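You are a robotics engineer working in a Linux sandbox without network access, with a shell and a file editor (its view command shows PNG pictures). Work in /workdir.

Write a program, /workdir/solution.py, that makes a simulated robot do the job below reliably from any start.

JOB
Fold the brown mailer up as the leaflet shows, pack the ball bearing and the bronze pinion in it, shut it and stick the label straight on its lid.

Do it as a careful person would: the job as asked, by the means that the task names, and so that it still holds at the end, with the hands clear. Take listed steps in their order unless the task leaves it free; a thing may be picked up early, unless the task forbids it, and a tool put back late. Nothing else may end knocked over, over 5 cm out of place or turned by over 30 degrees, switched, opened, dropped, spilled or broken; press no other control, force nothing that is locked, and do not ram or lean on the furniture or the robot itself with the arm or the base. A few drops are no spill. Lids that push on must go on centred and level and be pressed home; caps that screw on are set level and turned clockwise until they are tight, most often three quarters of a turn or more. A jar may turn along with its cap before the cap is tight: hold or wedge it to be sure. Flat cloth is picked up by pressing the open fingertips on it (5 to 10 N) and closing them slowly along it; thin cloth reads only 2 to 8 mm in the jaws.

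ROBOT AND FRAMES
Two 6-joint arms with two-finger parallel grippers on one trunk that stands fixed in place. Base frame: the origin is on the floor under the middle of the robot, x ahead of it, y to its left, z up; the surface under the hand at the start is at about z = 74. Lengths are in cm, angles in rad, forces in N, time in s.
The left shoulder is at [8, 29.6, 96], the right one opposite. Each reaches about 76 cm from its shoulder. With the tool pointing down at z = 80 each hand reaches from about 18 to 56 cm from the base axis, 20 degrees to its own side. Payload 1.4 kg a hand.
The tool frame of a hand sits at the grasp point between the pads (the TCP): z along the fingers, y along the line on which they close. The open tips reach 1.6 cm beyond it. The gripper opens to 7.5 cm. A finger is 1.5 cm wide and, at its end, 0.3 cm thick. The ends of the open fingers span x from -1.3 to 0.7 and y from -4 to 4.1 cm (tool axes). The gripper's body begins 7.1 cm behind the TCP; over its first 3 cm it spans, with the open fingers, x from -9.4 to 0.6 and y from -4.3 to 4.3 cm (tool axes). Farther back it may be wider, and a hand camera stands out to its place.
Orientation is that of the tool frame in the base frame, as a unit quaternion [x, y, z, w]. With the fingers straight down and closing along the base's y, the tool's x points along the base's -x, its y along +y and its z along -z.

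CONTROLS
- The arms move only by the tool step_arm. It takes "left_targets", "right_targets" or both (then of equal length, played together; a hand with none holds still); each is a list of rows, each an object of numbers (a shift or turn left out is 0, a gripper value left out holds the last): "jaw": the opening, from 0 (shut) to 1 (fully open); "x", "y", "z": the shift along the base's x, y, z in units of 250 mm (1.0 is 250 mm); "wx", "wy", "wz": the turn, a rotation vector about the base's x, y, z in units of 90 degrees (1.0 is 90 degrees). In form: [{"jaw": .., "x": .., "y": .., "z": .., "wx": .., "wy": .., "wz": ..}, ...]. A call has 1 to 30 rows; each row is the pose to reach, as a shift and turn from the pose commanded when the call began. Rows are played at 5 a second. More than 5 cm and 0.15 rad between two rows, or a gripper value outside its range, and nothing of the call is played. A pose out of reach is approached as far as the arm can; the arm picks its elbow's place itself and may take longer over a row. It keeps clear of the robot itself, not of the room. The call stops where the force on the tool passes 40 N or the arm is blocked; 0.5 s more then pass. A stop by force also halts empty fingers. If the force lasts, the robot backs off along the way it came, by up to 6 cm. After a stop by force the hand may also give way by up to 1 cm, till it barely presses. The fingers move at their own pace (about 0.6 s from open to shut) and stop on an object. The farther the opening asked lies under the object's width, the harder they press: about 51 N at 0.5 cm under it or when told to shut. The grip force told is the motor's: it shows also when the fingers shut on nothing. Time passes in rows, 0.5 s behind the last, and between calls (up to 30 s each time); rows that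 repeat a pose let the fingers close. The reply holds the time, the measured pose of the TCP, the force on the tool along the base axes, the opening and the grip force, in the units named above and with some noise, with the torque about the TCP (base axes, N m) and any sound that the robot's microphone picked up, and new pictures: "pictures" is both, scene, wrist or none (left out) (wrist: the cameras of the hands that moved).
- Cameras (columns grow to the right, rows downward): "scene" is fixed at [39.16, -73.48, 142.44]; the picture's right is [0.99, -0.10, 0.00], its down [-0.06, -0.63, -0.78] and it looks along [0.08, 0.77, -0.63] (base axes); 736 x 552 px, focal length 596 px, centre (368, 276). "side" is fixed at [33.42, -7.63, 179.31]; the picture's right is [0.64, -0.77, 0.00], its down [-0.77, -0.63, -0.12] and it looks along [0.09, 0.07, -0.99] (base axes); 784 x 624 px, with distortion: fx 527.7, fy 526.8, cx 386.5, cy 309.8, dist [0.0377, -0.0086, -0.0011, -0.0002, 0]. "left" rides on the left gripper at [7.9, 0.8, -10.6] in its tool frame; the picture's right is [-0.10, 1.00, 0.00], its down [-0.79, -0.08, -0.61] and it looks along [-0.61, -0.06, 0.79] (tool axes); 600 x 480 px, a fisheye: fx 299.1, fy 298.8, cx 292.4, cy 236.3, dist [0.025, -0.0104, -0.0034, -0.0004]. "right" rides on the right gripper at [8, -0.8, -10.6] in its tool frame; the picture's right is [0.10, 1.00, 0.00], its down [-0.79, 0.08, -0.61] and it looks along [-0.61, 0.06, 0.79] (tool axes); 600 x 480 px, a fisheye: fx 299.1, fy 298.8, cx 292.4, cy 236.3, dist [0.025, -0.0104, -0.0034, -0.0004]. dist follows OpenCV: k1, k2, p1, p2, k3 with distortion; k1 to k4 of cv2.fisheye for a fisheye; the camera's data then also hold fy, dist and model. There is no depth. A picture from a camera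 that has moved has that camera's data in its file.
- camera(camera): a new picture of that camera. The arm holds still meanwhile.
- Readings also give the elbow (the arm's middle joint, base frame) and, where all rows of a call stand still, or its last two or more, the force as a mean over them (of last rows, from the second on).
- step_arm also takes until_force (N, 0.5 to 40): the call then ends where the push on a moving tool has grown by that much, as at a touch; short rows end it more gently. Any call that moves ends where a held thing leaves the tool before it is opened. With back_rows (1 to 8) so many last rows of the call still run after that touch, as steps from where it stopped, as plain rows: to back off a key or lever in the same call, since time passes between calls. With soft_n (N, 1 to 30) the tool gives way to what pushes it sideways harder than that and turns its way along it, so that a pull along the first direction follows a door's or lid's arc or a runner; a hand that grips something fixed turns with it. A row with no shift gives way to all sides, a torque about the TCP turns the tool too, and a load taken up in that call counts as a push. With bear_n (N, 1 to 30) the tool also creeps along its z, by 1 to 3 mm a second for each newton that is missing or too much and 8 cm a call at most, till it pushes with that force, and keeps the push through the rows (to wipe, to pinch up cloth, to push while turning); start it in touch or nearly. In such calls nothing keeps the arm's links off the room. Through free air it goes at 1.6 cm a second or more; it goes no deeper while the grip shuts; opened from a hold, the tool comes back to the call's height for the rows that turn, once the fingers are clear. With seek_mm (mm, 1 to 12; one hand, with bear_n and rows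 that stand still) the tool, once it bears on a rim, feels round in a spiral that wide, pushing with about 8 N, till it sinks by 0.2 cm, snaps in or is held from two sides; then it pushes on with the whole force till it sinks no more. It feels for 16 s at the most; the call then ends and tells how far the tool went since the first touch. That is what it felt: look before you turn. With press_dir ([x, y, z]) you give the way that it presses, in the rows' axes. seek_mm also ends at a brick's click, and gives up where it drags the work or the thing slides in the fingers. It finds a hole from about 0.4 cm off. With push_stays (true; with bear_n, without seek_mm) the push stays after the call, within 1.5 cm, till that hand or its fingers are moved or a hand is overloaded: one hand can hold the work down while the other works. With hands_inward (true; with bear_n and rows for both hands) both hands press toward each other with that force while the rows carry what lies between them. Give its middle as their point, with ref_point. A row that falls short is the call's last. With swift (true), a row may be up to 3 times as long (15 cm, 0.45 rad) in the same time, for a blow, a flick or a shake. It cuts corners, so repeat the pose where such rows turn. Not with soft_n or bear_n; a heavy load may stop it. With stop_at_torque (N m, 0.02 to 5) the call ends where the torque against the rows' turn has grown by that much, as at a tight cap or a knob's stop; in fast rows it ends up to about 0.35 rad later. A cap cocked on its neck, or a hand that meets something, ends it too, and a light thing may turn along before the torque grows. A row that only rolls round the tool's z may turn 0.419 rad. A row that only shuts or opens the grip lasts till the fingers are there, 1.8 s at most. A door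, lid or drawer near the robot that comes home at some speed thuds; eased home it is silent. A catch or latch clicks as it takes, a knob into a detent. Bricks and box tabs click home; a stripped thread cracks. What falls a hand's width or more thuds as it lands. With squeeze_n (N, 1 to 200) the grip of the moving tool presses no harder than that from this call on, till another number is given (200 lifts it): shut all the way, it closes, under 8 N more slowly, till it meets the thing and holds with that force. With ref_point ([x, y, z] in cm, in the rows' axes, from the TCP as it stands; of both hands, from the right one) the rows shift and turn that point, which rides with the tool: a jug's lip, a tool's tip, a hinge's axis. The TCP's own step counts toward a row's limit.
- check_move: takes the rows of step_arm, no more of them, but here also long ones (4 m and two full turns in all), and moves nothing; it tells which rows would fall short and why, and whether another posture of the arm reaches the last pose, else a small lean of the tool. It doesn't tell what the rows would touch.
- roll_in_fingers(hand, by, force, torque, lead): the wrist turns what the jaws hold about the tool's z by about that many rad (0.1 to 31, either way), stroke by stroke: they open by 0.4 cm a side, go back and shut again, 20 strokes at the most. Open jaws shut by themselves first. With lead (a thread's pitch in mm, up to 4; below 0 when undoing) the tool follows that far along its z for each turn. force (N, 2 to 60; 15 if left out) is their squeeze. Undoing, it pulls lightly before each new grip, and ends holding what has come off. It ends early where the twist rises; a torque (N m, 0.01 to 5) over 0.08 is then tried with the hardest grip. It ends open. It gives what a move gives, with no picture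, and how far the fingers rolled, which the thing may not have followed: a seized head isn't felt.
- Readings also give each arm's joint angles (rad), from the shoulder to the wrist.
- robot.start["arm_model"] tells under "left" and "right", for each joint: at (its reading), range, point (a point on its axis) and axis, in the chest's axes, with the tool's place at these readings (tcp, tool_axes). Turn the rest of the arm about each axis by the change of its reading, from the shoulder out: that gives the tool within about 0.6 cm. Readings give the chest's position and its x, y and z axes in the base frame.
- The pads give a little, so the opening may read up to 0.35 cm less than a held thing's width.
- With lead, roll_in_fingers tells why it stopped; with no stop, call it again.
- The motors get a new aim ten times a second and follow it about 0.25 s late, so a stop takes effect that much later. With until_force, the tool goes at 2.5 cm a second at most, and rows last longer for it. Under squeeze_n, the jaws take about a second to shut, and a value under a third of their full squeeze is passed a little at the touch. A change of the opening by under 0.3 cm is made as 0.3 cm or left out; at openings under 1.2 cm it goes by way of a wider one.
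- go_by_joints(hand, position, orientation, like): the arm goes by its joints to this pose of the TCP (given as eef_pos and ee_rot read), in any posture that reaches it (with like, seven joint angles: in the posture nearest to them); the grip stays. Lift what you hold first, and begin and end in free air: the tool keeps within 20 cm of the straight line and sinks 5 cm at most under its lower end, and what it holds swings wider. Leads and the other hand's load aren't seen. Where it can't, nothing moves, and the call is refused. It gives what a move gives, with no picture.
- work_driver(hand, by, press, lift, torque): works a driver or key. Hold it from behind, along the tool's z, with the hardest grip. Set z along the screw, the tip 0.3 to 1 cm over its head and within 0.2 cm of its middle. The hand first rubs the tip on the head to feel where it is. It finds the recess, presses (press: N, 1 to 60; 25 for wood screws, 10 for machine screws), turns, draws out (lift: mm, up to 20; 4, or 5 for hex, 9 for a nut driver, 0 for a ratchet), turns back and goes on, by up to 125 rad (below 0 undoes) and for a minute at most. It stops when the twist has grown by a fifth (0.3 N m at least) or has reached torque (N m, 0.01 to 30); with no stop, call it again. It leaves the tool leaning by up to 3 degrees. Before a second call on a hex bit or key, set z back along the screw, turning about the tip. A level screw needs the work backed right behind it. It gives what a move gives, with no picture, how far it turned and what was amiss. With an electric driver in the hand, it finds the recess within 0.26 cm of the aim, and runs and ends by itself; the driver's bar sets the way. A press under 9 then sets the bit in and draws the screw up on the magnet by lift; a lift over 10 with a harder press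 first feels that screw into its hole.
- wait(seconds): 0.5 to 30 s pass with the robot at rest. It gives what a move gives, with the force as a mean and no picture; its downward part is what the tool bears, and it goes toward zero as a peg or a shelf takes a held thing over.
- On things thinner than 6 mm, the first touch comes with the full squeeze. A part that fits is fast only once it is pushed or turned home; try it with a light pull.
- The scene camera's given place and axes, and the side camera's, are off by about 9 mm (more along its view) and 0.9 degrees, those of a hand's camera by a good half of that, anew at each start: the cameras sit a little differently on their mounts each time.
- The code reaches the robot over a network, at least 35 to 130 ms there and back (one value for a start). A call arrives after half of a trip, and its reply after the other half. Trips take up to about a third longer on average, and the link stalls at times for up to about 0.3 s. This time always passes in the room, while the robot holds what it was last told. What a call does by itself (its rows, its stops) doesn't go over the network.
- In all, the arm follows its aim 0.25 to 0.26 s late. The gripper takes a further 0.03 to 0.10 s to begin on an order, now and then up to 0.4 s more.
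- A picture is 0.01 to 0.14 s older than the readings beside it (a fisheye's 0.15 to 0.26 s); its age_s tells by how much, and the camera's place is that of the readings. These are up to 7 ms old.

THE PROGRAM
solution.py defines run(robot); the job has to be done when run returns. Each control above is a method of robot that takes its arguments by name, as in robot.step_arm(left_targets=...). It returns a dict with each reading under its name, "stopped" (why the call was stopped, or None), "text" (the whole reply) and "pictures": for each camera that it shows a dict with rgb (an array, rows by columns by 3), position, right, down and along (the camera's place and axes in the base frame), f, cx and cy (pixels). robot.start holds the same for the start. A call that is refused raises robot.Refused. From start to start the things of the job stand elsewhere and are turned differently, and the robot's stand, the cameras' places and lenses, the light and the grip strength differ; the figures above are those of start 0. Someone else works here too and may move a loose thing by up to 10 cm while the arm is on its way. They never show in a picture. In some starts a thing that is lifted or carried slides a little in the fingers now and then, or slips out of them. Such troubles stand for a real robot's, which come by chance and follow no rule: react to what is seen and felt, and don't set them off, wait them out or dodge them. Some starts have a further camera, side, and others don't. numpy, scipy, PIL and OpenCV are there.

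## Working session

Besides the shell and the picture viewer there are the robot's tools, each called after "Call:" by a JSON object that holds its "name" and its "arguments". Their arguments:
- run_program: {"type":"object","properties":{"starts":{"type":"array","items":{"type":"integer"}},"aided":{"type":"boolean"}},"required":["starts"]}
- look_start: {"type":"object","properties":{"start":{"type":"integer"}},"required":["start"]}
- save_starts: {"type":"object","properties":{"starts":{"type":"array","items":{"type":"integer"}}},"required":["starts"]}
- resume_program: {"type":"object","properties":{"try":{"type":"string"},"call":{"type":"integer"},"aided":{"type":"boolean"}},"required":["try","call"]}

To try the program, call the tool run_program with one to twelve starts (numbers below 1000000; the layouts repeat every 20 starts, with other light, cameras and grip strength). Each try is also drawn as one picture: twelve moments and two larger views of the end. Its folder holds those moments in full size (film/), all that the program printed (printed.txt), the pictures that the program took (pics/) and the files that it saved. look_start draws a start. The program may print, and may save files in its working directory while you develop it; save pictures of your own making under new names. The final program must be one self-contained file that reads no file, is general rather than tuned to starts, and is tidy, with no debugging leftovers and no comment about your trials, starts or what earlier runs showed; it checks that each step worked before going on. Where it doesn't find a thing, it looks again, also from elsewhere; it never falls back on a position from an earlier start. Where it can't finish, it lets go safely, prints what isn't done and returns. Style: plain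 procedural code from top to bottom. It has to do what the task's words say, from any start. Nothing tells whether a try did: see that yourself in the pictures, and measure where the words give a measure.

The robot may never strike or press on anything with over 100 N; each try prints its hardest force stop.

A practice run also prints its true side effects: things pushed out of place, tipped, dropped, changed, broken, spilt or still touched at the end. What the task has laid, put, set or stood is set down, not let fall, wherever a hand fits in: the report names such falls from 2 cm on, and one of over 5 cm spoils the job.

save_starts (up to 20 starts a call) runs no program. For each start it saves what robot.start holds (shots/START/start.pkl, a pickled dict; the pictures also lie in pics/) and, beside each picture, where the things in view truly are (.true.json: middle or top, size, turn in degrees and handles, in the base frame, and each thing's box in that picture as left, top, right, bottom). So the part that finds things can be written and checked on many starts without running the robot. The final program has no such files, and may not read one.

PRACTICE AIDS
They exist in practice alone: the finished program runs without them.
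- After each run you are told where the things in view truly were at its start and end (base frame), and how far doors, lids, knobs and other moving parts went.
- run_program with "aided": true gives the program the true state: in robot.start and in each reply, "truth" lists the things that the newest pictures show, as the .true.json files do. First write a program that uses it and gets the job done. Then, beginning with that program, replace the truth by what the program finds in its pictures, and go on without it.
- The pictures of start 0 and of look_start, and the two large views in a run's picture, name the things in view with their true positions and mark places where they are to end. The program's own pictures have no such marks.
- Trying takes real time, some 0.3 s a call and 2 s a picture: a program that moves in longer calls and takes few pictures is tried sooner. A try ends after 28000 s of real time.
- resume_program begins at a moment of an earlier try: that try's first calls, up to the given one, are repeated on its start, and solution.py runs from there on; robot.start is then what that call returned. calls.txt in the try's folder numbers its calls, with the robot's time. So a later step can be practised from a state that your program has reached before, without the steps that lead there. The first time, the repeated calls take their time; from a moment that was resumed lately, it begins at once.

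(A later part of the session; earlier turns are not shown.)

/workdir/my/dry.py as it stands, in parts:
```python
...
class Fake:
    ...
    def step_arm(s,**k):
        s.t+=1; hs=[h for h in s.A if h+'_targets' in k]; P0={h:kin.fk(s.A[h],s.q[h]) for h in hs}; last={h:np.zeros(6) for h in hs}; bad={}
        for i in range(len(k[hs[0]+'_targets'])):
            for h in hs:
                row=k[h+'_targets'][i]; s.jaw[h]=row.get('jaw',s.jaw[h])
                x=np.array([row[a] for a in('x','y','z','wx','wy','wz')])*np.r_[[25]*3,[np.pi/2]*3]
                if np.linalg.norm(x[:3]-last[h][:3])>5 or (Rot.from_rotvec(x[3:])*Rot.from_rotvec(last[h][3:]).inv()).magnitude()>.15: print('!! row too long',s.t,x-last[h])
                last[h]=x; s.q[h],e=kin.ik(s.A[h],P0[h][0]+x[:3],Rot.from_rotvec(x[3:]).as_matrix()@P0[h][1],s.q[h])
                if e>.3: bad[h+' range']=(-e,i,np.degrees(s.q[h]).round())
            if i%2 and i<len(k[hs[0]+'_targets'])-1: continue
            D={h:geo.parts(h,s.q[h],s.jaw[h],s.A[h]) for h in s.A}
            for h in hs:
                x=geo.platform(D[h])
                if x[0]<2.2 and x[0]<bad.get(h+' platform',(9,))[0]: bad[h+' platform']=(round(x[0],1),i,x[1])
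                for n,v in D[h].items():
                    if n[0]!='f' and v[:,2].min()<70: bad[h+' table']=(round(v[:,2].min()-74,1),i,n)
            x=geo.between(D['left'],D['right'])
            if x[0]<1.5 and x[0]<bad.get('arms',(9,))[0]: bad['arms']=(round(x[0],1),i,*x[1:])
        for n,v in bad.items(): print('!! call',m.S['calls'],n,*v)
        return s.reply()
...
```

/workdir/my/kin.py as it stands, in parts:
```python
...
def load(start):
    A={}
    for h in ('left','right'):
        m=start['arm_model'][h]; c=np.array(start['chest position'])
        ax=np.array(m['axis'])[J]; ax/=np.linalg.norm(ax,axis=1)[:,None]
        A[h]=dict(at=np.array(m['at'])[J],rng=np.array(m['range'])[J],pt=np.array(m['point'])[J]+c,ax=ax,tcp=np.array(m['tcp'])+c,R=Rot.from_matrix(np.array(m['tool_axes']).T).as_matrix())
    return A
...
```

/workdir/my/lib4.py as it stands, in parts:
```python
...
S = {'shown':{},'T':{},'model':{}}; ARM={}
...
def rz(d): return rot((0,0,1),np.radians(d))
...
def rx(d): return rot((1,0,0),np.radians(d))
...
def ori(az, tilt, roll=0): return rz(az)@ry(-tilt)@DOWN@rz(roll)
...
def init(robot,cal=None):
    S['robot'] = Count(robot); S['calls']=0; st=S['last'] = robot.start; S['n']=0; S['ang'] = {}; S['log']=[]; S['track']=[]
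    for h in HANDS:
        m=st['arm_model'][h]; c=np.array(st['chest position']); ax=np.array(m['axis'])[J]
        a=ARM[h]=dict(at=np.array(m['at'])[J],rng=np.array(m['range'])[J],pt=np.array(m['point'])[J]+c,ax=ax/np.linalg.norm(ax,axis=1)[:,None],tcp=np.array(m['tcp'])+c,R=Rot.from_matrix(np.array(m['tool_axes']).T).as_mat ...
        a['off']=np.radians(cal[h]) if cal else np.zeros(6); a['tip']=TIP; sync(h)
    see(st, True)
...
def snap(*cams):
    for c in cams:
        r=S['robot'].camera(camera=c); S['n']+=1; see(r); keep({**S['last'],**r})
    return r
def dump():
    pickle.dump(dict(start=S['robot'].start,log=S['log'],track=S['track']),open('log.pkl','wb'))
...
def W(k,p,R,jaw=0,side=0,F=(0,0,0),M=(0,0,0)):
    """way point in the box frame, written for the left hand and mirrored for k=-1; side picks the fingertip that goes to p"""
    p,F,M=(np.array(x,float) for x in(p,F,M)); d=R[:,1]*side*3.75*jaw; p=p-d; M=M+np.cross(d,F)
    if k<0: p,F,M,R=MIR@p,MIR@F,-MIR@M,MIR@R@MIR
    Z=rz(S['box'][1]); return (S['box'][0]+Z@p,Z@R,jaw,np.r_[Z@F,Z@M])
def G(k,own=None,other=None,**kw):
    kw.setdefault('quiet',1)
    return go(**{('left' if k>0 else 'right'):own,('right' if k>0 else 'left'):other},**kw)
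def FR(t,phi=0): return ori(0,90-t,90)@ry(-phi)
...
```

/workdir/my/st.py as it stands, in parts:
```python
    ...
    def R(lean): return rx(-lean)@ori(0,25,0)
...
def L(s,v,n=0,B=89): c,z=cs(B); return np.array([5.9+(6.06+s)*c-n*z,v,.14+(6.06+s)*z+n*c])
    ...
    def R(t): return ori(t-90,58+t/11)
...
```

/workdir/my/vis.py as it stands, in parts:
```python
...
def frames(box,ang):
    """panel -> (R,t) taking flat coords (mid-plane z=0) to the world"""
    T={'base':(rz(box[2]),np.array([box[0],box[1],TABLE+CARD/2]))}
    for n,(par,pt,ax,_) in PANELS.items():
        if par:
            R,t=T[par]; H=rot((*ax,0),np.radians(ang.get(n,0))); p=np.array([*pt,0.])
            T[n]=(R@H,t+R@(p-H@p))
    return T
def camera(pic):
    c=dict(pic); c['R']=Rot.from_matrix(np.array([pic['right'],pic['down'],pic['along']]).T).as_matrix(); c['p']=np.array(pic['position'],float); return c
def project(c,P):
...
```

Call:
{"name": "resume_program", "arguments": {"try": "053_start2", "call": 151, "aided": true}}

```text
start 2: the program ran to its end; ended at 391 s after 15 calls; force stops 0; side effects: none; picture: runs/054_start2/film.png
truly, at the start (base frame, cm): brown mailer middle [43.0, -0.7, 74.1], turned -83.0 degrees; ball bearing middle [45.4, 35.4, 76.0], turned -93.0 degrees; brown mailer inside top [43.4, -0.7, 74.3], turned -83.0 degrees; bronze pinion middle [55.4, 35.0, 76.0], turned -93.0 degrees; label middle [47.3, -33.3, 81.5], turned -70.0 degrees; brown mailer right front ear middle [35.6, -13.3, 74.1], turned to -0.0 degrees (shut 90.0, open 0.0); brown mailer front wall middle [34.1, -1.8, 74.1], turned to 0.0 degrees (shut 90.0, open 0.0); brown mailer right outer wall middle [44.4, -13.0, 74.1], turned to -0.0 degrees (shut 90.0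, open 0.0); brown mailer right wall top middle [44.8, -16.4, 74.1], turned to 0.0 degrees (shut 90.0, open 0.0); brown mailer right inner wall middle [45.2, -19.7, 74.1], turned to 0.0 degrees (shut 90.0, open 0.0); brown mailer left front ear middle [32.9, 9.8, 74.1], turned to -0.0 degrees (shut 90.0, open 0.0); brown mailer right back ear middle [53.1, -11.2, 74.1], turned to 0.0 degrees (shut 90.0, open 0.0); brown mailer back wall middle [51.9, 0.3, 74.1], turned to -0.0 degrees (shut 90.0, open 0.0); brown mailer left outer wall middle [41.5, 11.6, 74.1], turned to -0.0 degrees (shut 90.0, open 0.0); label feeder middle [51.5, -31.7, 77.7], turned -70.0 degrees; brown mailer left wall top middle [41.1, 15.0, 74.1], turned to 0.0 degrees (shut 90.0, open 0.0)
truly, at the end (base frame, cm): brown mailer middle [40.8, 3.5, 74.1], turned -89.0 degrees; ball bearing middle [42.3, 6.4, 75.1], turned -100.0 degrees; label middle [40.2, 0.5, 80.2], turned -89.0 degrees; brown mailer left wall top middle [40.7, 12.5, 80.2], turned to 90.6 degrees (shut 90.0, open 0.0); brown mailer right wall top middle [40.9, -5.5, 80.3], turned to 90.0 degrees (shut 90.0, open 0.0); brown mailer left outer wall middle [40.7, 12.8, 77.2], turned to 89.6 degrees (shut 90.0, open 0.0); brown mailer left lid wing middle [40.7, 11.5, 77.8], turned to 94.3 degrees (shut 90.0, open 0.0); brown mailer left inner wall middle [40.7, 12.1, 77.2], turned to 88.7 degrees (shut 90.0, open 0.0); brown mailer right outer wall middle [40.9, -5.9, 77.2], turned to 89.5 degrees (shut 90.0, open 0.0); brown mailer right inner wall middle [40.9, -5.2, 77.3], turned to 89.4 degrees (shut 90.0, open 0.0); brown mailer right lid wing middle [40.9, -4.6, 77.8], turned to 93.9 degrees (shut 90.0, open 0.0);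 brown mailer lid middle [40.8, 3.5, 80.0], turned to 91.1 degrees (shut 90.0, open 0.0); brown mailer front wall middle [34.9, 3.4, 77.2], turned to 89.2 degrees (shut 90.0, open 0.0); brown mailer tuck flap middle [35.2, 3.4, 77.1], turned to 88.5 degrees (shut 90.0, open 0.0); brown mailer back wall middle [46.6, 3.6, 77.2], turned to 91.2 degrees (shut 90.0, open 0.0); parts board middle [50.4, 35.0, 74.6], turned -93.0 degrees
truly, parts that move: brown mailer right front ear turns from 90 (shut) to 0 (open) degrees: -0 at the start, -0 to 89.5 on the way, 89.5 at the end; brown mailer front wall turns from 90 (shut) to 0 (open) degrees: 0 at the start, 0 to 89.5 on the way, 89.2 at the end; brown mailer right outer wall turns from 90 (shut) to 0 (open) degrees: -0 at the start, -0 to 89.5 on the way, 89.5 at the end; brown mailer right wall top turns from 90 (shut) to 0 (open) degrees: 0 at the start, 0 to 90 on the way, 90 at the end; brown mailer right inner wall turns from 90 (shut) to 0 (open) degrees: 0 at the start, 0 to 89.4 on the way, 89.4 at the end; brown mailer left front ear turns from 90 (shut) to 0 (open) degrees: -0 at the start, -0 to 89.5 on the way, 89.5 at the end; brown mailer right back ear turns from 90 (shut) to 0 (open) degrees: 0 at the start, 0 to 0 on the way, 0 at the end; brown mailer back wall turns from 90 (shut) to 0 (open) degrees: -0 at the start, -0 to 91.3 on the way, 91.2 at the end
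== 26 peel @ 151
153 r [  3.4 -37.7   7.5] got [  3.5 -37.6   7.4] F [-1.6, 0.2, 2.6] 2.21
   TRUE [40.9, 3.5, 74.1] 1 t0 
154 r [  3.4 -37.7   7.5] got [  3.6 -37.6   7.6] F [-1.2, -0.5, 2.5] 0.02
   TRUE [40.9, 3.5, 74.1] 1 t0 
155 r [  4.2 -37.4  10.5] got [  4.3 -37.5  10.7] F [0.1, -0.7, -2.5] 0.02
   TRUE [40.9, 3.5, 74.1] 1 t0 
156 r [  5.9 -36.8  15.5] got [  5.9 -36.9  15.6] F [0.3, -1.5, -0.8] 0.02
   TRUE [40.9, 3.5, 74.1] 1 t0 
{'name': 'label', 'centre': [49.2, -32.7, 88.4], 'size': [5.7, 7.6, 0.0], 'yaw': -71.0, 'tilt': 33, 'foot_top_z': [86.3, 90.4]}
== 27 lay @ 156
157 r [-2.5 -2.1 11.2] got [-2.6 -2.2 11.1] F [-0.7, 0.2, 1.8] 0.02
   TRUE [40.9, 3.5, 74.1] 1 t0 
{'name': 'label', 'centre': [40.2, 0.5, 83.9], 'size': [5.7, 7.6, 0.0], 'yaw': -89.0, 'tilt': 31, 'foot_top_z': [81.9, 85.9]}
158 r [-2.9 -2.1  6.9] got [-2.9 -2.2  6.7] F [1.7, -0.1, 1.1] 0.02
   TRUE [40.9, 3.5, 74.1] 1 t0 
{'name': 'label', 'centre': [40.4, 0.5, 81.0], 'size': [5.7, 7.6, 0.0], 'yaw': -89.0, 'tilt': 1, 'foot_top_z': [80.3, 81.6]}
159 l [ 2.5 -2.1  6.4] got [ 2.4 -1.8  6.2] F [-0.8, 1.2, 7.2]
   TRUE [40.8, 3.5, 74.1] 1 t0 
160 r [-2.9 -2.1  6.9] got [-2.9 -2.2  6.7] F [0.3, 0.3, 0.5] 1.11
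161 r [-7.3 -2.1 10.2] got [-7.2 -2.1 10.2] F [0.8, 0.7, -1.3] 1.13
   TRUE [40.8, 3.5, 74.1] 1 t0 
{'name': 'label', 'centre': [40.2, 0.5, 80.3], 'size': [5.7, 7.6, 0.0], 'yaw': -89.0, 'tilt': 1, 'foot_top_z': [80.2, 80.4]}
   TRUE [40.8, 3.5, 74.1] 1 t0 
   TRUE [40.8, 3.5, 74.1] 1 t0 
   TRUE [40.8, 3.5, 74.1] 1 t0 
   TRUE [40.8, 3.5, 74.1] 1 t0 
{'name': 'label', 'centre': [40.2, 0.5, 80.2], 'size': [5.7, 7.6, 0.0], 'yaw': -89.0, 'tilt': 2, 'foot_top_z': [80.0, 80.4]}
```

```bash
cd /workdir && cp my/st.py my/st_054.py; ls runs/054_start2/pics | tr '\n' ' '; python3 my/mont.py 54 . 1,8,10,12,13,15,16,19,20 3 .75
```

```text
200_scene.json 200_scene.png 202_right.json 202_right.png 202_scene.json 202_scene.png 203_scene.json 203_scene.png 204_scene.json 204_scene.png 205_right.json 205_right.png 205_scene.json 205_scene.png 206_right.json 206_right.png 206_scene.json 206_scene.png 207_right.json 207_right.png 207_scene.json 207_scene.png 208_scene.json 208_scene.png 210_right.json 210_right.png 210_scene.json 210_scene.png 211_scene.json 211_scene.png 213_scene.json 213_scene.png 214_right.json 214_right.png 215_left.json 215_left.png /workdir/runs/054_start2 18Traceback (most recent call last):
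  File "/workdir/my/mont.py", line 14, in <module>
    fs=eval('fs[%s]'%a[2]) if ':' in a[2] else [fs[int(k)] for k in a[2].split(',')]
                                                ~~^^^^^^^^
IndexError: list index out of range
```

View /workdir/runs/054_start2/film.png

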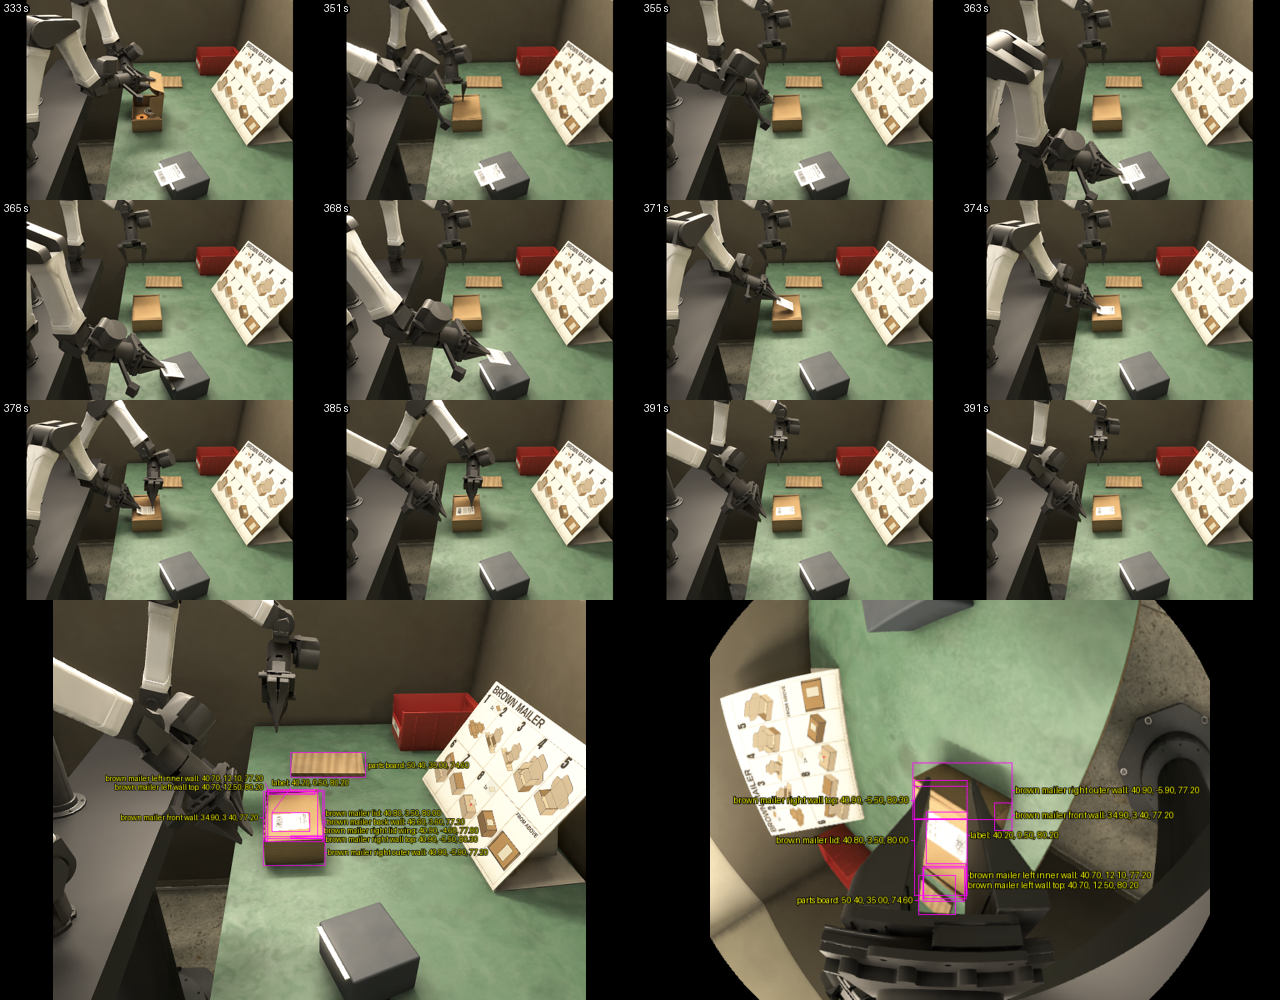

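```bash
cd /workdir/my && grep -l least_squares *.py; cat t4.py; sed -n 1,200p ../runs/009_start7/solution.py | sed -n '/^def run/,$p'; python3 -c "
import pickle
d=pickle.load(open('/workdir/runs/009_start7/log.pkl','rb')); print(d.keys(),len(d['log']),len(d['track'])); r=d['log'][0]; print(r.keys()); print({k:v for k,v in r['pictures'][list(r['pictures'])[0]].items() if k!='rgb'})"; ls -la --time-style=full-iso ../runs/054_start2 ../runs/053_start2 | head -30
```

```text
t3.py
t4.py
t5.py
from vis import *
from scipy.optimize import least_squares
rec=pickle.load(open('rec_007.pkl','rb'))
A=load(pickle.load(open('../shots/2/start.pkl','rb')))
mounts={'left':np.array([-.3,-.26,.2,.48,.38,.18]),'right':np.array([.45,.18,.5,-.29,-.15,.02])}
def torque(a,q):
    p,R,P,X=fk(a,q); g=np.array([0,0,-1.])
    ms=[(1.4,(P[1]+P[2])/2,1),(1.0,(P[2]+P[3])/2,2),(.45,P[3]*.3+P[4]*.7,3),(.4,P[5],4),(.75,p+R@[-4.0,0,-10],5)]
    return np.array([sum(m*9.81*X[j]@np.cross(c-P[j],g)/100 for m,c,k in ms if k>=j) for j in range(6)])
for h in ('left','right'):
    rr=[r for r in rec if r[0]==h]; a=A[h]; n=len(rr)
    qs=[np.array(r[1])[J] for r in rr]; taus=[torque(a,q) for q in qs]
    def f(x,raw=False):
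        o=[]; D=x[12:].reshape(n,6)
        for q,tau,r,d in zip(qs,taus,rr,D):
            p,R,P,X=fk(a,q); dq=np.radians(x[:6]+d)
            w=X.T@dq+R@np.radians(x[9:12]); tip=r[2]+r[3]@[0,0,1.6]
            dc=np.cross(X,r[4]-P).T@dq+R@x[6:9]
            ew=Rot.from_matrix(r[7]@r[5].T).as_rotvec()-w
            o.append(np.r_[r[6]-r[4]-dc+np.cross(ew,tip-r[4]),np.degrees(ew)])
        o=np.array(o)
        return np.r_[(o/[.04,.04,.04,.1,.1,.1]).ravel(),x[:12]/np.r_[[2.]*6,[.3]*3,[.4]*3],x[12:]/.4]
    x=least_squares(f,np.zeros(12+6*n)).x; D=x[12:].reshape(n,6)+x[:6]
    print(h,'mount',x[6:12])
    for i in range(n): print(D[i],'dq',np.degrees(qs[i]-qs[i-1]).round(0),'tau',taus[i][1:],'q1',qs[i][0])
def run(robot):
    S['say']=0; init(robot)
    go(left=(np.array([35,30,94.]),ori(-20,15)),right=(np.array([35,-30,94.]),ori(20,15)),quiet=True)
    for h,k in (('right',1),('left',-1)):
        for u,v,z,az,t,r in [(0,-8,18,20,20,0),(0,0,5,40,25,0),(0,-1,5,40,30,70),(0,0,5,40,30,-60),
                             (0,-12,10,90,30,60),(-8,-8,10,40,10,0),(-8,-3,5,0,15,-45),(10,-8,10,20,35,0),(3,4,10,50,35,0),(0,-8,18,20,20,0)]:
            go(**{h:(B(u,v*k,z),BO(az*k,t,r*k))},hold=2,pictures='wrist',quiet=True)
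        go(**{h:(np.array([35,-30*k,94.]),ori(20*k,15))},quiet=True)
    dump()
dict_keys(['start', 'log', 'track']) 20 24
dict_keys(['stopped', 't', 'left_eef_pos', 'left_ee_rot', 'left_force', 'left_mean force', 'left_ft_torque', 'left_width', 'left_grip_force', 'left_joint angles', 'left_elbow', 'right_eef_pos', 'right_ee_rot', 'right_force', 'right_mean force', 'right_ft_torque', 'right_width', 'right_grip_force', 'right_joint angles', 'right_elbow', "right joints allow a turn about the tool's z of", 'chest position', 'chest axes', 'truth', 'pictures', 'way'])
{'position': array([ 35.24, -11.18, 101.14]), 'right': array([-0.5083,  0.8609, -0.0222]), 'down': array([0.4465, 0.2855, 0.848 ]), 'along': array([ 0.7363,  0.4211, -0.5295]), 'f': 299.1, 'cx': 292.4, 'cy': 236.3, 'fy': 298.8, 'dist': array([ 0.025 , -0.0104, -0.0034, -0.0004]), 'model': 'fisheye', 'age_s': 0.228}
../runs/053_start2:
total 13356
drwxr-xr-x  4 agent agent     4096 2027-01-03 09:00:12.857987188 +0000 .
drwxr-xr-x 59 agent agent     4096 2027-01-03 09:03:29.329978365 +0000 ..
-rw-r--r--  1 agent agent     3027 1970-01-01 00:00:00.000000000 +0000 calls.txt
drwxr-xr-x  2 agent agent     4096 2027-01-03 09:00:12.845987189 +0000 film
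-rw-r--r--  1 agent agent  1344211 1970-01-01 00:00:00.000000000 +0000 film.png
-rw-r--r--  1 agent agent 12237138 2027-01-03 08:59:42.565988549 +0000 log.pkl
-rw-r--r--  1 agent agent    16972 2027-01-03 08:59:42.562232984 +0000 marks.pkl
drwxr-xr-x  2 agent agent     4096 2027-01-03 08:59:42.539194086 +0000 pics
-rw-r--r--  1 agent agent      811 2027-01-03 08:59:42.557988549 +0000 printed.txt
-rw-r--r--  1 agent agent    43764 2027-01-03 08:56:57.547114599 +0000 solution.py

../runs/054_start2:
total 20488
drwxr-xr-x  4 agent agent     4096 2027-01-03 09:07:14.001968275 +0000 .
drwxr-xr-x 59 agent agent     4096 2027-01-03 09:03:29.329978365 +0000 ..
-rw-r--r--  1 agent agent     3338 1970-01-01 00:00:00.000000000 +0000 calls.txt
drwxr-xr-x  2 agent agent     4096 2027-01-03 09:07:13.989968276 +0000 film
-rw-r--r--  1 agent agent  1360335 1970-01-01 00:00:00.000000000 +0000 film.png
-rw-r--r--  1 agent agent 19519872 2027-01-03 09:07:01.645968830 +0000 log.pkl
-rw-r--r--  1 agent agent    17616 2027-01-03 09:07:01.633064382 +0000 marks.pkl
drwxr-xr-x  2 agent agent     4096 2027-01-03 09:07:01.618074729 +0000 pics
-rw-r--r--  1 agent agent     1679 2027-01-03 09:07:01.625968831 +0000 printed.txt
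-rw-r--r--  1 agent agent    45367 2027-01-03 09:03:29.338391375 +0000 solution.py
```

```bash
cd /workdir && python3 - <<'E'
import cv2,glob,numpy as np,pickle
ims=[]
for n in range(20):
    s=pickle.load(open(f'shots/{n}/start.pkl','rb')); p=s['pictures']
    im=cv2.resize(p['scene']['rgb'][...,::-1],(368,276),interpolation=cv2.INTER_AREA).copy()
    cv2.putText(im,f"{n} {'side' if 'side' in p else ''} {np.round(p['scene']['position']).astype(int)}",(4,16),0,.5,(0,255,255),1); ims.append(im)
cv2.imwrite('my/a.png',np.vstack([np.hstack(ims[i:i+5]) for i in range(0,20,5)]))
E
```

```text
(no output)
```

View /workdir/my/a.png

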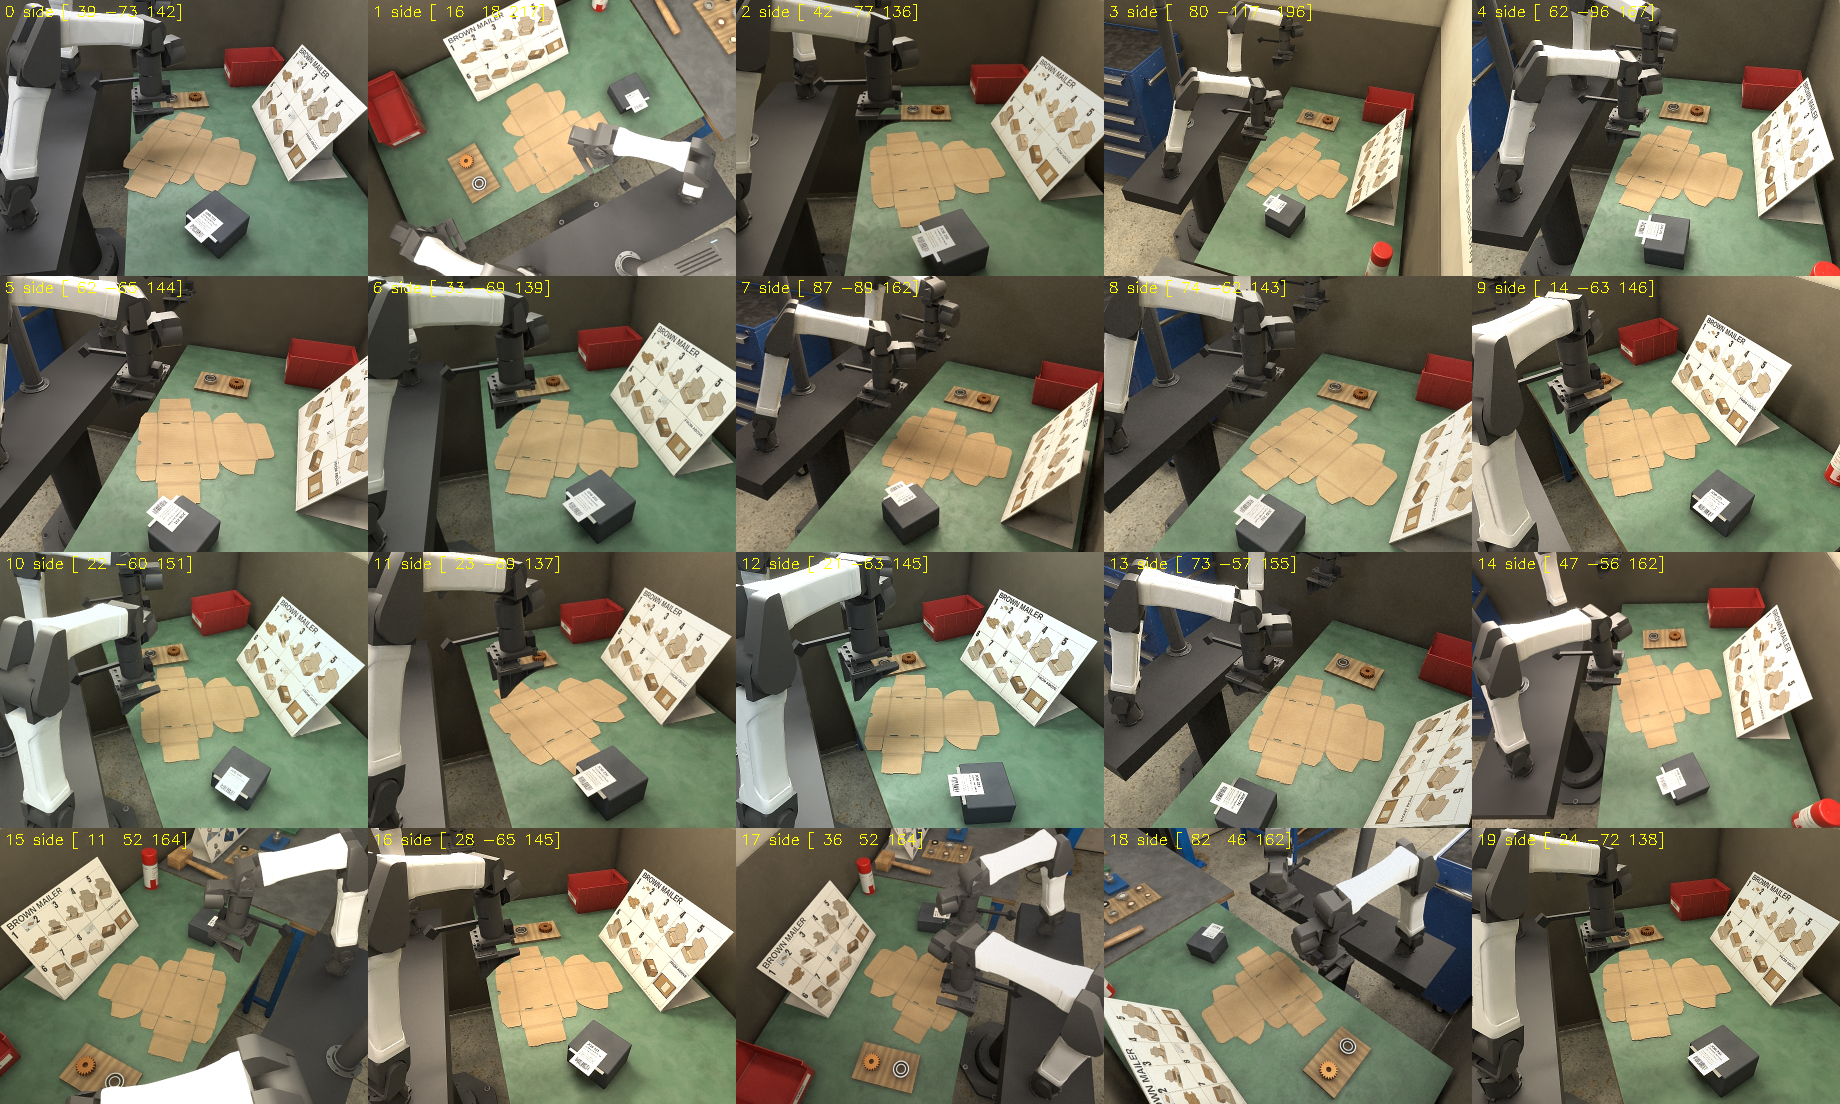

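```bash
cd /workdir/my && cat > t22.py <<'E'
from vis import *
import json,glob
out=[]
for n in range(20):
    s=pickle.load(open(f'../shots/{n}/start.pkl','rb')); m=[t for f in glob.glob(f'../shots/{n}/pics/*.true.json') for t in json.load(open(f))['things'] if t['name']=='brown mailer'][0]
    box=(*m['centre'][:2],m['yaw']+90); line=f'{n:2d} '
    for name in('scene','side','right'):
        pic=s['pictures'][name]; c=camera(pic); im=cv2.GaussianBlur(pic['rgb'].astype('f4'),(0,0),1.5)+6
        a=np.log(im[...,0]/im[...,1]); b=np.log(im[...,1]/im[...,2]); R,t=frames(box,{})['base']
        def st(U,V,sel):
            g=np.stack(np.meshgrid(U,V),-1).reshape(-1,2); q=project(c,np.c_[g,0*g[:,0]]@R.T+t).round().astype(int)
            q=q[(q>=0).all(1)&(q<a.shape[::-1]).all(1)]; A,Bb,L=a[q[:,1],q[:,0]],b[q[:,1],q[:,0]],im[q[:,1],q[:,0],1]; k=sel(A,Bb)
            return '%5.2f %4.2f %3d'%(np.median(A[k]),np.median(Bb[k]),np.median(L[k])) if k.sum()>5 else ' '*14
        line+=' | '+st(np.arange(-8,24),np.arange(-6,7),lambda A,B:(A>.1)&(B>.15))+' t'+st(np.arange(10,30),np.r_[-22:-16,17:23],lambda A,B:A<-.08)
        if name=='right': line+=' g %.2f %.2f'%(np.median(a[440:,250:350]),np.median(b[440:,250:350]))
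    print(line)
E
python3 t22.py; python3 - <<'E'
import cv2,numpy as np,pickle
ims=[]
for n,c in((1,'side'),(3,'side'),(7,'side'),(17,'side'),(1,'right'),(3,'right'),(7,'left'),(17,'right')):
    s=pickle.load(open(f'/workdir/shots/{n}/start.pkl','rb')); ims.append(cv2.resize(s['pictures'][c]['rgb'][...,::-1],(450,360),interpolation=cv2.INTER_AREA))
cv2.imwrite('/workdir/my/a.png',np.vstack([np.hstack(ims[:4]),np.hstack(ims[4:])]))
E
```

```text
 0  |  0.17 0.28 156 t-0.23 0.18 146 |  0.16 0.28 158 t-0.22 0.17 144 |  0.13 0.25 169 t-0.23 0.14 156 g -0.02 0.00
 1  |  0.19 0.31 209 t-0.19 0.23 173 |  0.23 0.33 169 t-0.12 0.23 146 |  0.12 0.29 229 t-0.21 0.22 188 g 0.00 0.06
 2  |  0.19 0.36 168 t-0.17 0.28 135 |  0.22 0.36 178 t-0.16 0.28 146 |  0.15 0.34 222 t-0.16 0.29 177 g 0.09 0.12
 3  |  0.21 0.38 189 t-0.15 0.29 155 |  0.11 0.33 195 t-0.26 0.26 155 |  0.21 0.36 176 t-0.17 0.29 149 g 0.07 0.12
 4  |  0.19 0.35 175 t-0.15 0.23 175 |  0.21 0.35 158 t-0.17 0.24 157 |  0.19 0.34 162 t-0.17 0.24 162 g 0.04 0.08
 5  |  0.19 0.31 197 t-0.15 0.21 167 |  0.21 0.32 166 t-0.17 0.23 138 |  0.15 0.29 215 t-0.21 0.22 174 g 0.03 0.06
 6  |  0.14 0.32 172 t-0.26 0.25 138 |  0.17 0.33 190 t-0.21 0.24 154 |  0.15 0.31 193 t-0.21 0.23 142 g 0.00 0.07
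 7  |  0.23 0.38 145 t-0.13 0.26 151 |  0.26 0.40 116 t-0.15 0.30 120 |  0.27 0.40 119 t-0.15 0.32 135 g 0.13 0.13
 8  |  0.17 0.33 192 t-0.15 0.23 160 |  0.18 0.32 166 t-0.20 0.24 138 |  0.17 0.32 209 t-0.16 0.25 177 g 0.06 0.10
 9  |  0.19 0.34 202 t-0.19 0.27 162 |  0.19 0.35 191 t-0.18 0.27 156 |  0.17 0.33 179 t-0.19 0.25 148 g 0.03 0.09
10  |  0.14 0.34 187 t-0.24 0.27 157 |  0.23 0.41 191 t-0.10 0.29 174 |  0.20 0.43 170 t-0.16 0.35 139 g 0.05 0.16
11  |  0.20 0.34 187 t-0.19 0.28 151 |  0.18 0.31 181 t-0.21 0.23 149 |  0.18 0.33 205 t-0.20 0.26 163 g 0.05 0.09
12  |  0.13 0.30 178 t-0.25 0.20 162 |  0.20 0.36 160 t-0.15 0.23 160 |  0.22 0.33 171 t-0.18 0.24 158 g 0.07 0.05
13  |  0.19 0.33 188 t-0.15 0.22 154 |  0.20 0.35 207 t-0.16 0.26 174 |  0.28 0.38 173 t-0.11 0.32 142 g 0.16 0.14
14  |  0.21 0.33 207 t-0.13 0.23 174 |  0.14 0.28 190 t-0.22 0.19 157 |  0.19 0.32 194 t-0.19 0.25 156 g 0.06 0.08
15  |  0.19 0.38 164 t-0.22 0.30 128 |  0.18 0.35 211 t-0.16 0.25 176 |  0.14 0.34 217 t-0.21 0.30 170 g 0.04 0.12
16  |  0.22 0.38 203 t-0.16 0.30 163 |  0.24 0.40 170 t-0.14 0.31 142 |  0.22 0.37 198 t-0.18 0.31 162 g 0.09 0.12
17  |  0.21 0.36 138 t-0.19 0.26 117 |  0.19 0.36 171 t-0.17 0.25 151 |  0.19 0.32 146 t-0.21 0.24 131 g 0.04 0.06
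18  |  0.19 0.33 143 t-0.19 0.21 143 |  0.23 0.34 153 t-0.17 0.24 149 |  0.18 0.33 156 t-0.19 0.23 160 g 0.04 0.07
19  |  0.20 0.38 181 t-0.18 0.30 146 |  0.18 0.36 202 t-0.19 0.28 167 |  0.18 0.39 174 t-0.20 0.32 141 g 0.04 0.14
```

View /workdir/my/a.png

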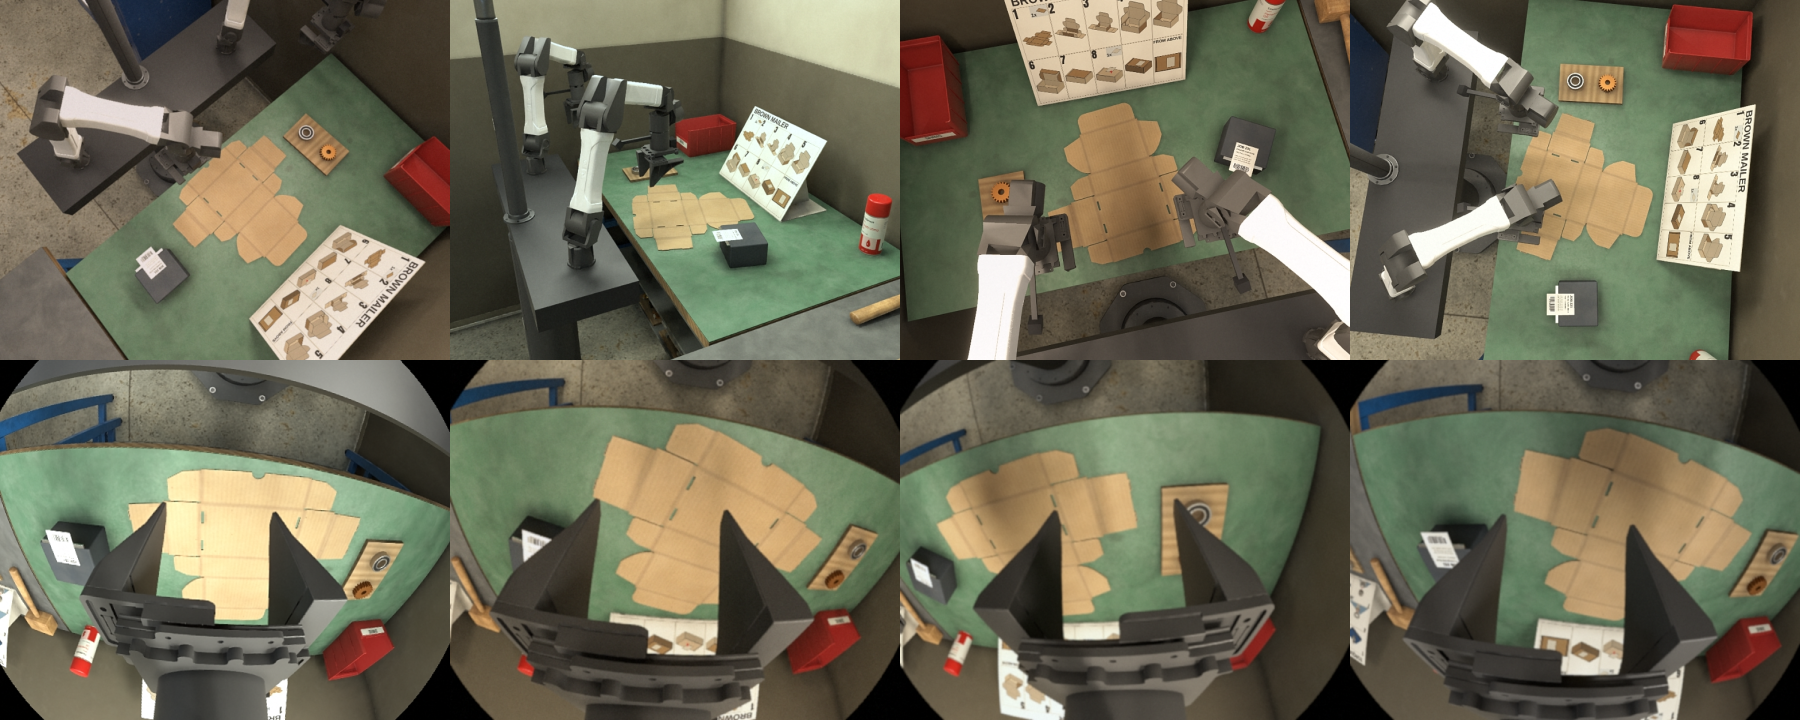

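```bash
cd /workdir/my && cat > st_cal.py <<'E'
def run(robot):
    S['say']=0; S['ramp']=0; init(robot,{h:[-.5,1.4,-1.5,2.4,0,0] for h in HANDS}); S['box']=(np.array([40,2.,74]),0); S['stage']=0
    both=lambda k:W(k,(-5,28,20),ori(-20,15),1)
    G(1,both(1),both(-1))
    P=[((-2,8,16),ori(-20,20)),((0,9,5),ori(0,25)),((2.5,9,6),ori(0,50)),((6,8,13),ori(-10,65)),((8,8,13),ori(-50,60)),((4,8,12),ori(-90,58)),((-2,14,11),rx(-45)@ori(0,25)),
       ((0,2,8),ori(-40,25,0)),((2,8,6),ori(-40,50,-45)),((1.3,1.5,6),ori(-90,38,-90)),((20,7,10),ori(-76,54,-75)),((2,2,14),ori(-118,32,-78)),((0,9,6),ori(-75,20,-75)),((-2,8,14),ori(-30,20,0)),
       ((-6,4,7),FR(87,38)),((-10,4.5,7),FR(60)),((-3,3,9),FR(42,35)),((4,3,16),FR(108,58)),((6,0,19),FR(90,38)),((13,0,13),FR(12,36)),((0,2,10),FR(28)),((6,10,12),rz(-50)@FR(28)),((6,10,12),rz(-50)@FR(50)),((-2,8,16),ori(-20,20))]
    for k in(1,-1):
        for p,R in P: G(k,W(k,p,R,1),hold=1,pictures='wrist')
        G(k,both(k))
    snap('scene','side'); dump()
E
cat > mk.py <<'E'
#!/usr/bin/env python3
import sys,glob,pickle,subprocess
open('/workdir/solution.py','w').write('RESUME=None\n'+open('/workdir/my/lib4.py').read()+open('/workdir/my/st_cal.py').read())
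o=subprocess.run(['python3','/workdir/my/dry.py',sys.argv[1]],capture_output=True,text=True,cwd='/tmp')
print('\n'.join([l for l in o.stdout.split('\n') if '!!' in l][:14]),o.stderr[-600:])
E
sed -i "s/if n\[0\]!='f' and v\[:,2\].min()<70:/if v[:,2].min()<76.5 or ((v[:,0]>38)\&(v[:,1]<-17)\&(v[:,2]<83)).any():/" dry.py; python3 mk.py 2
```

```text
 
```

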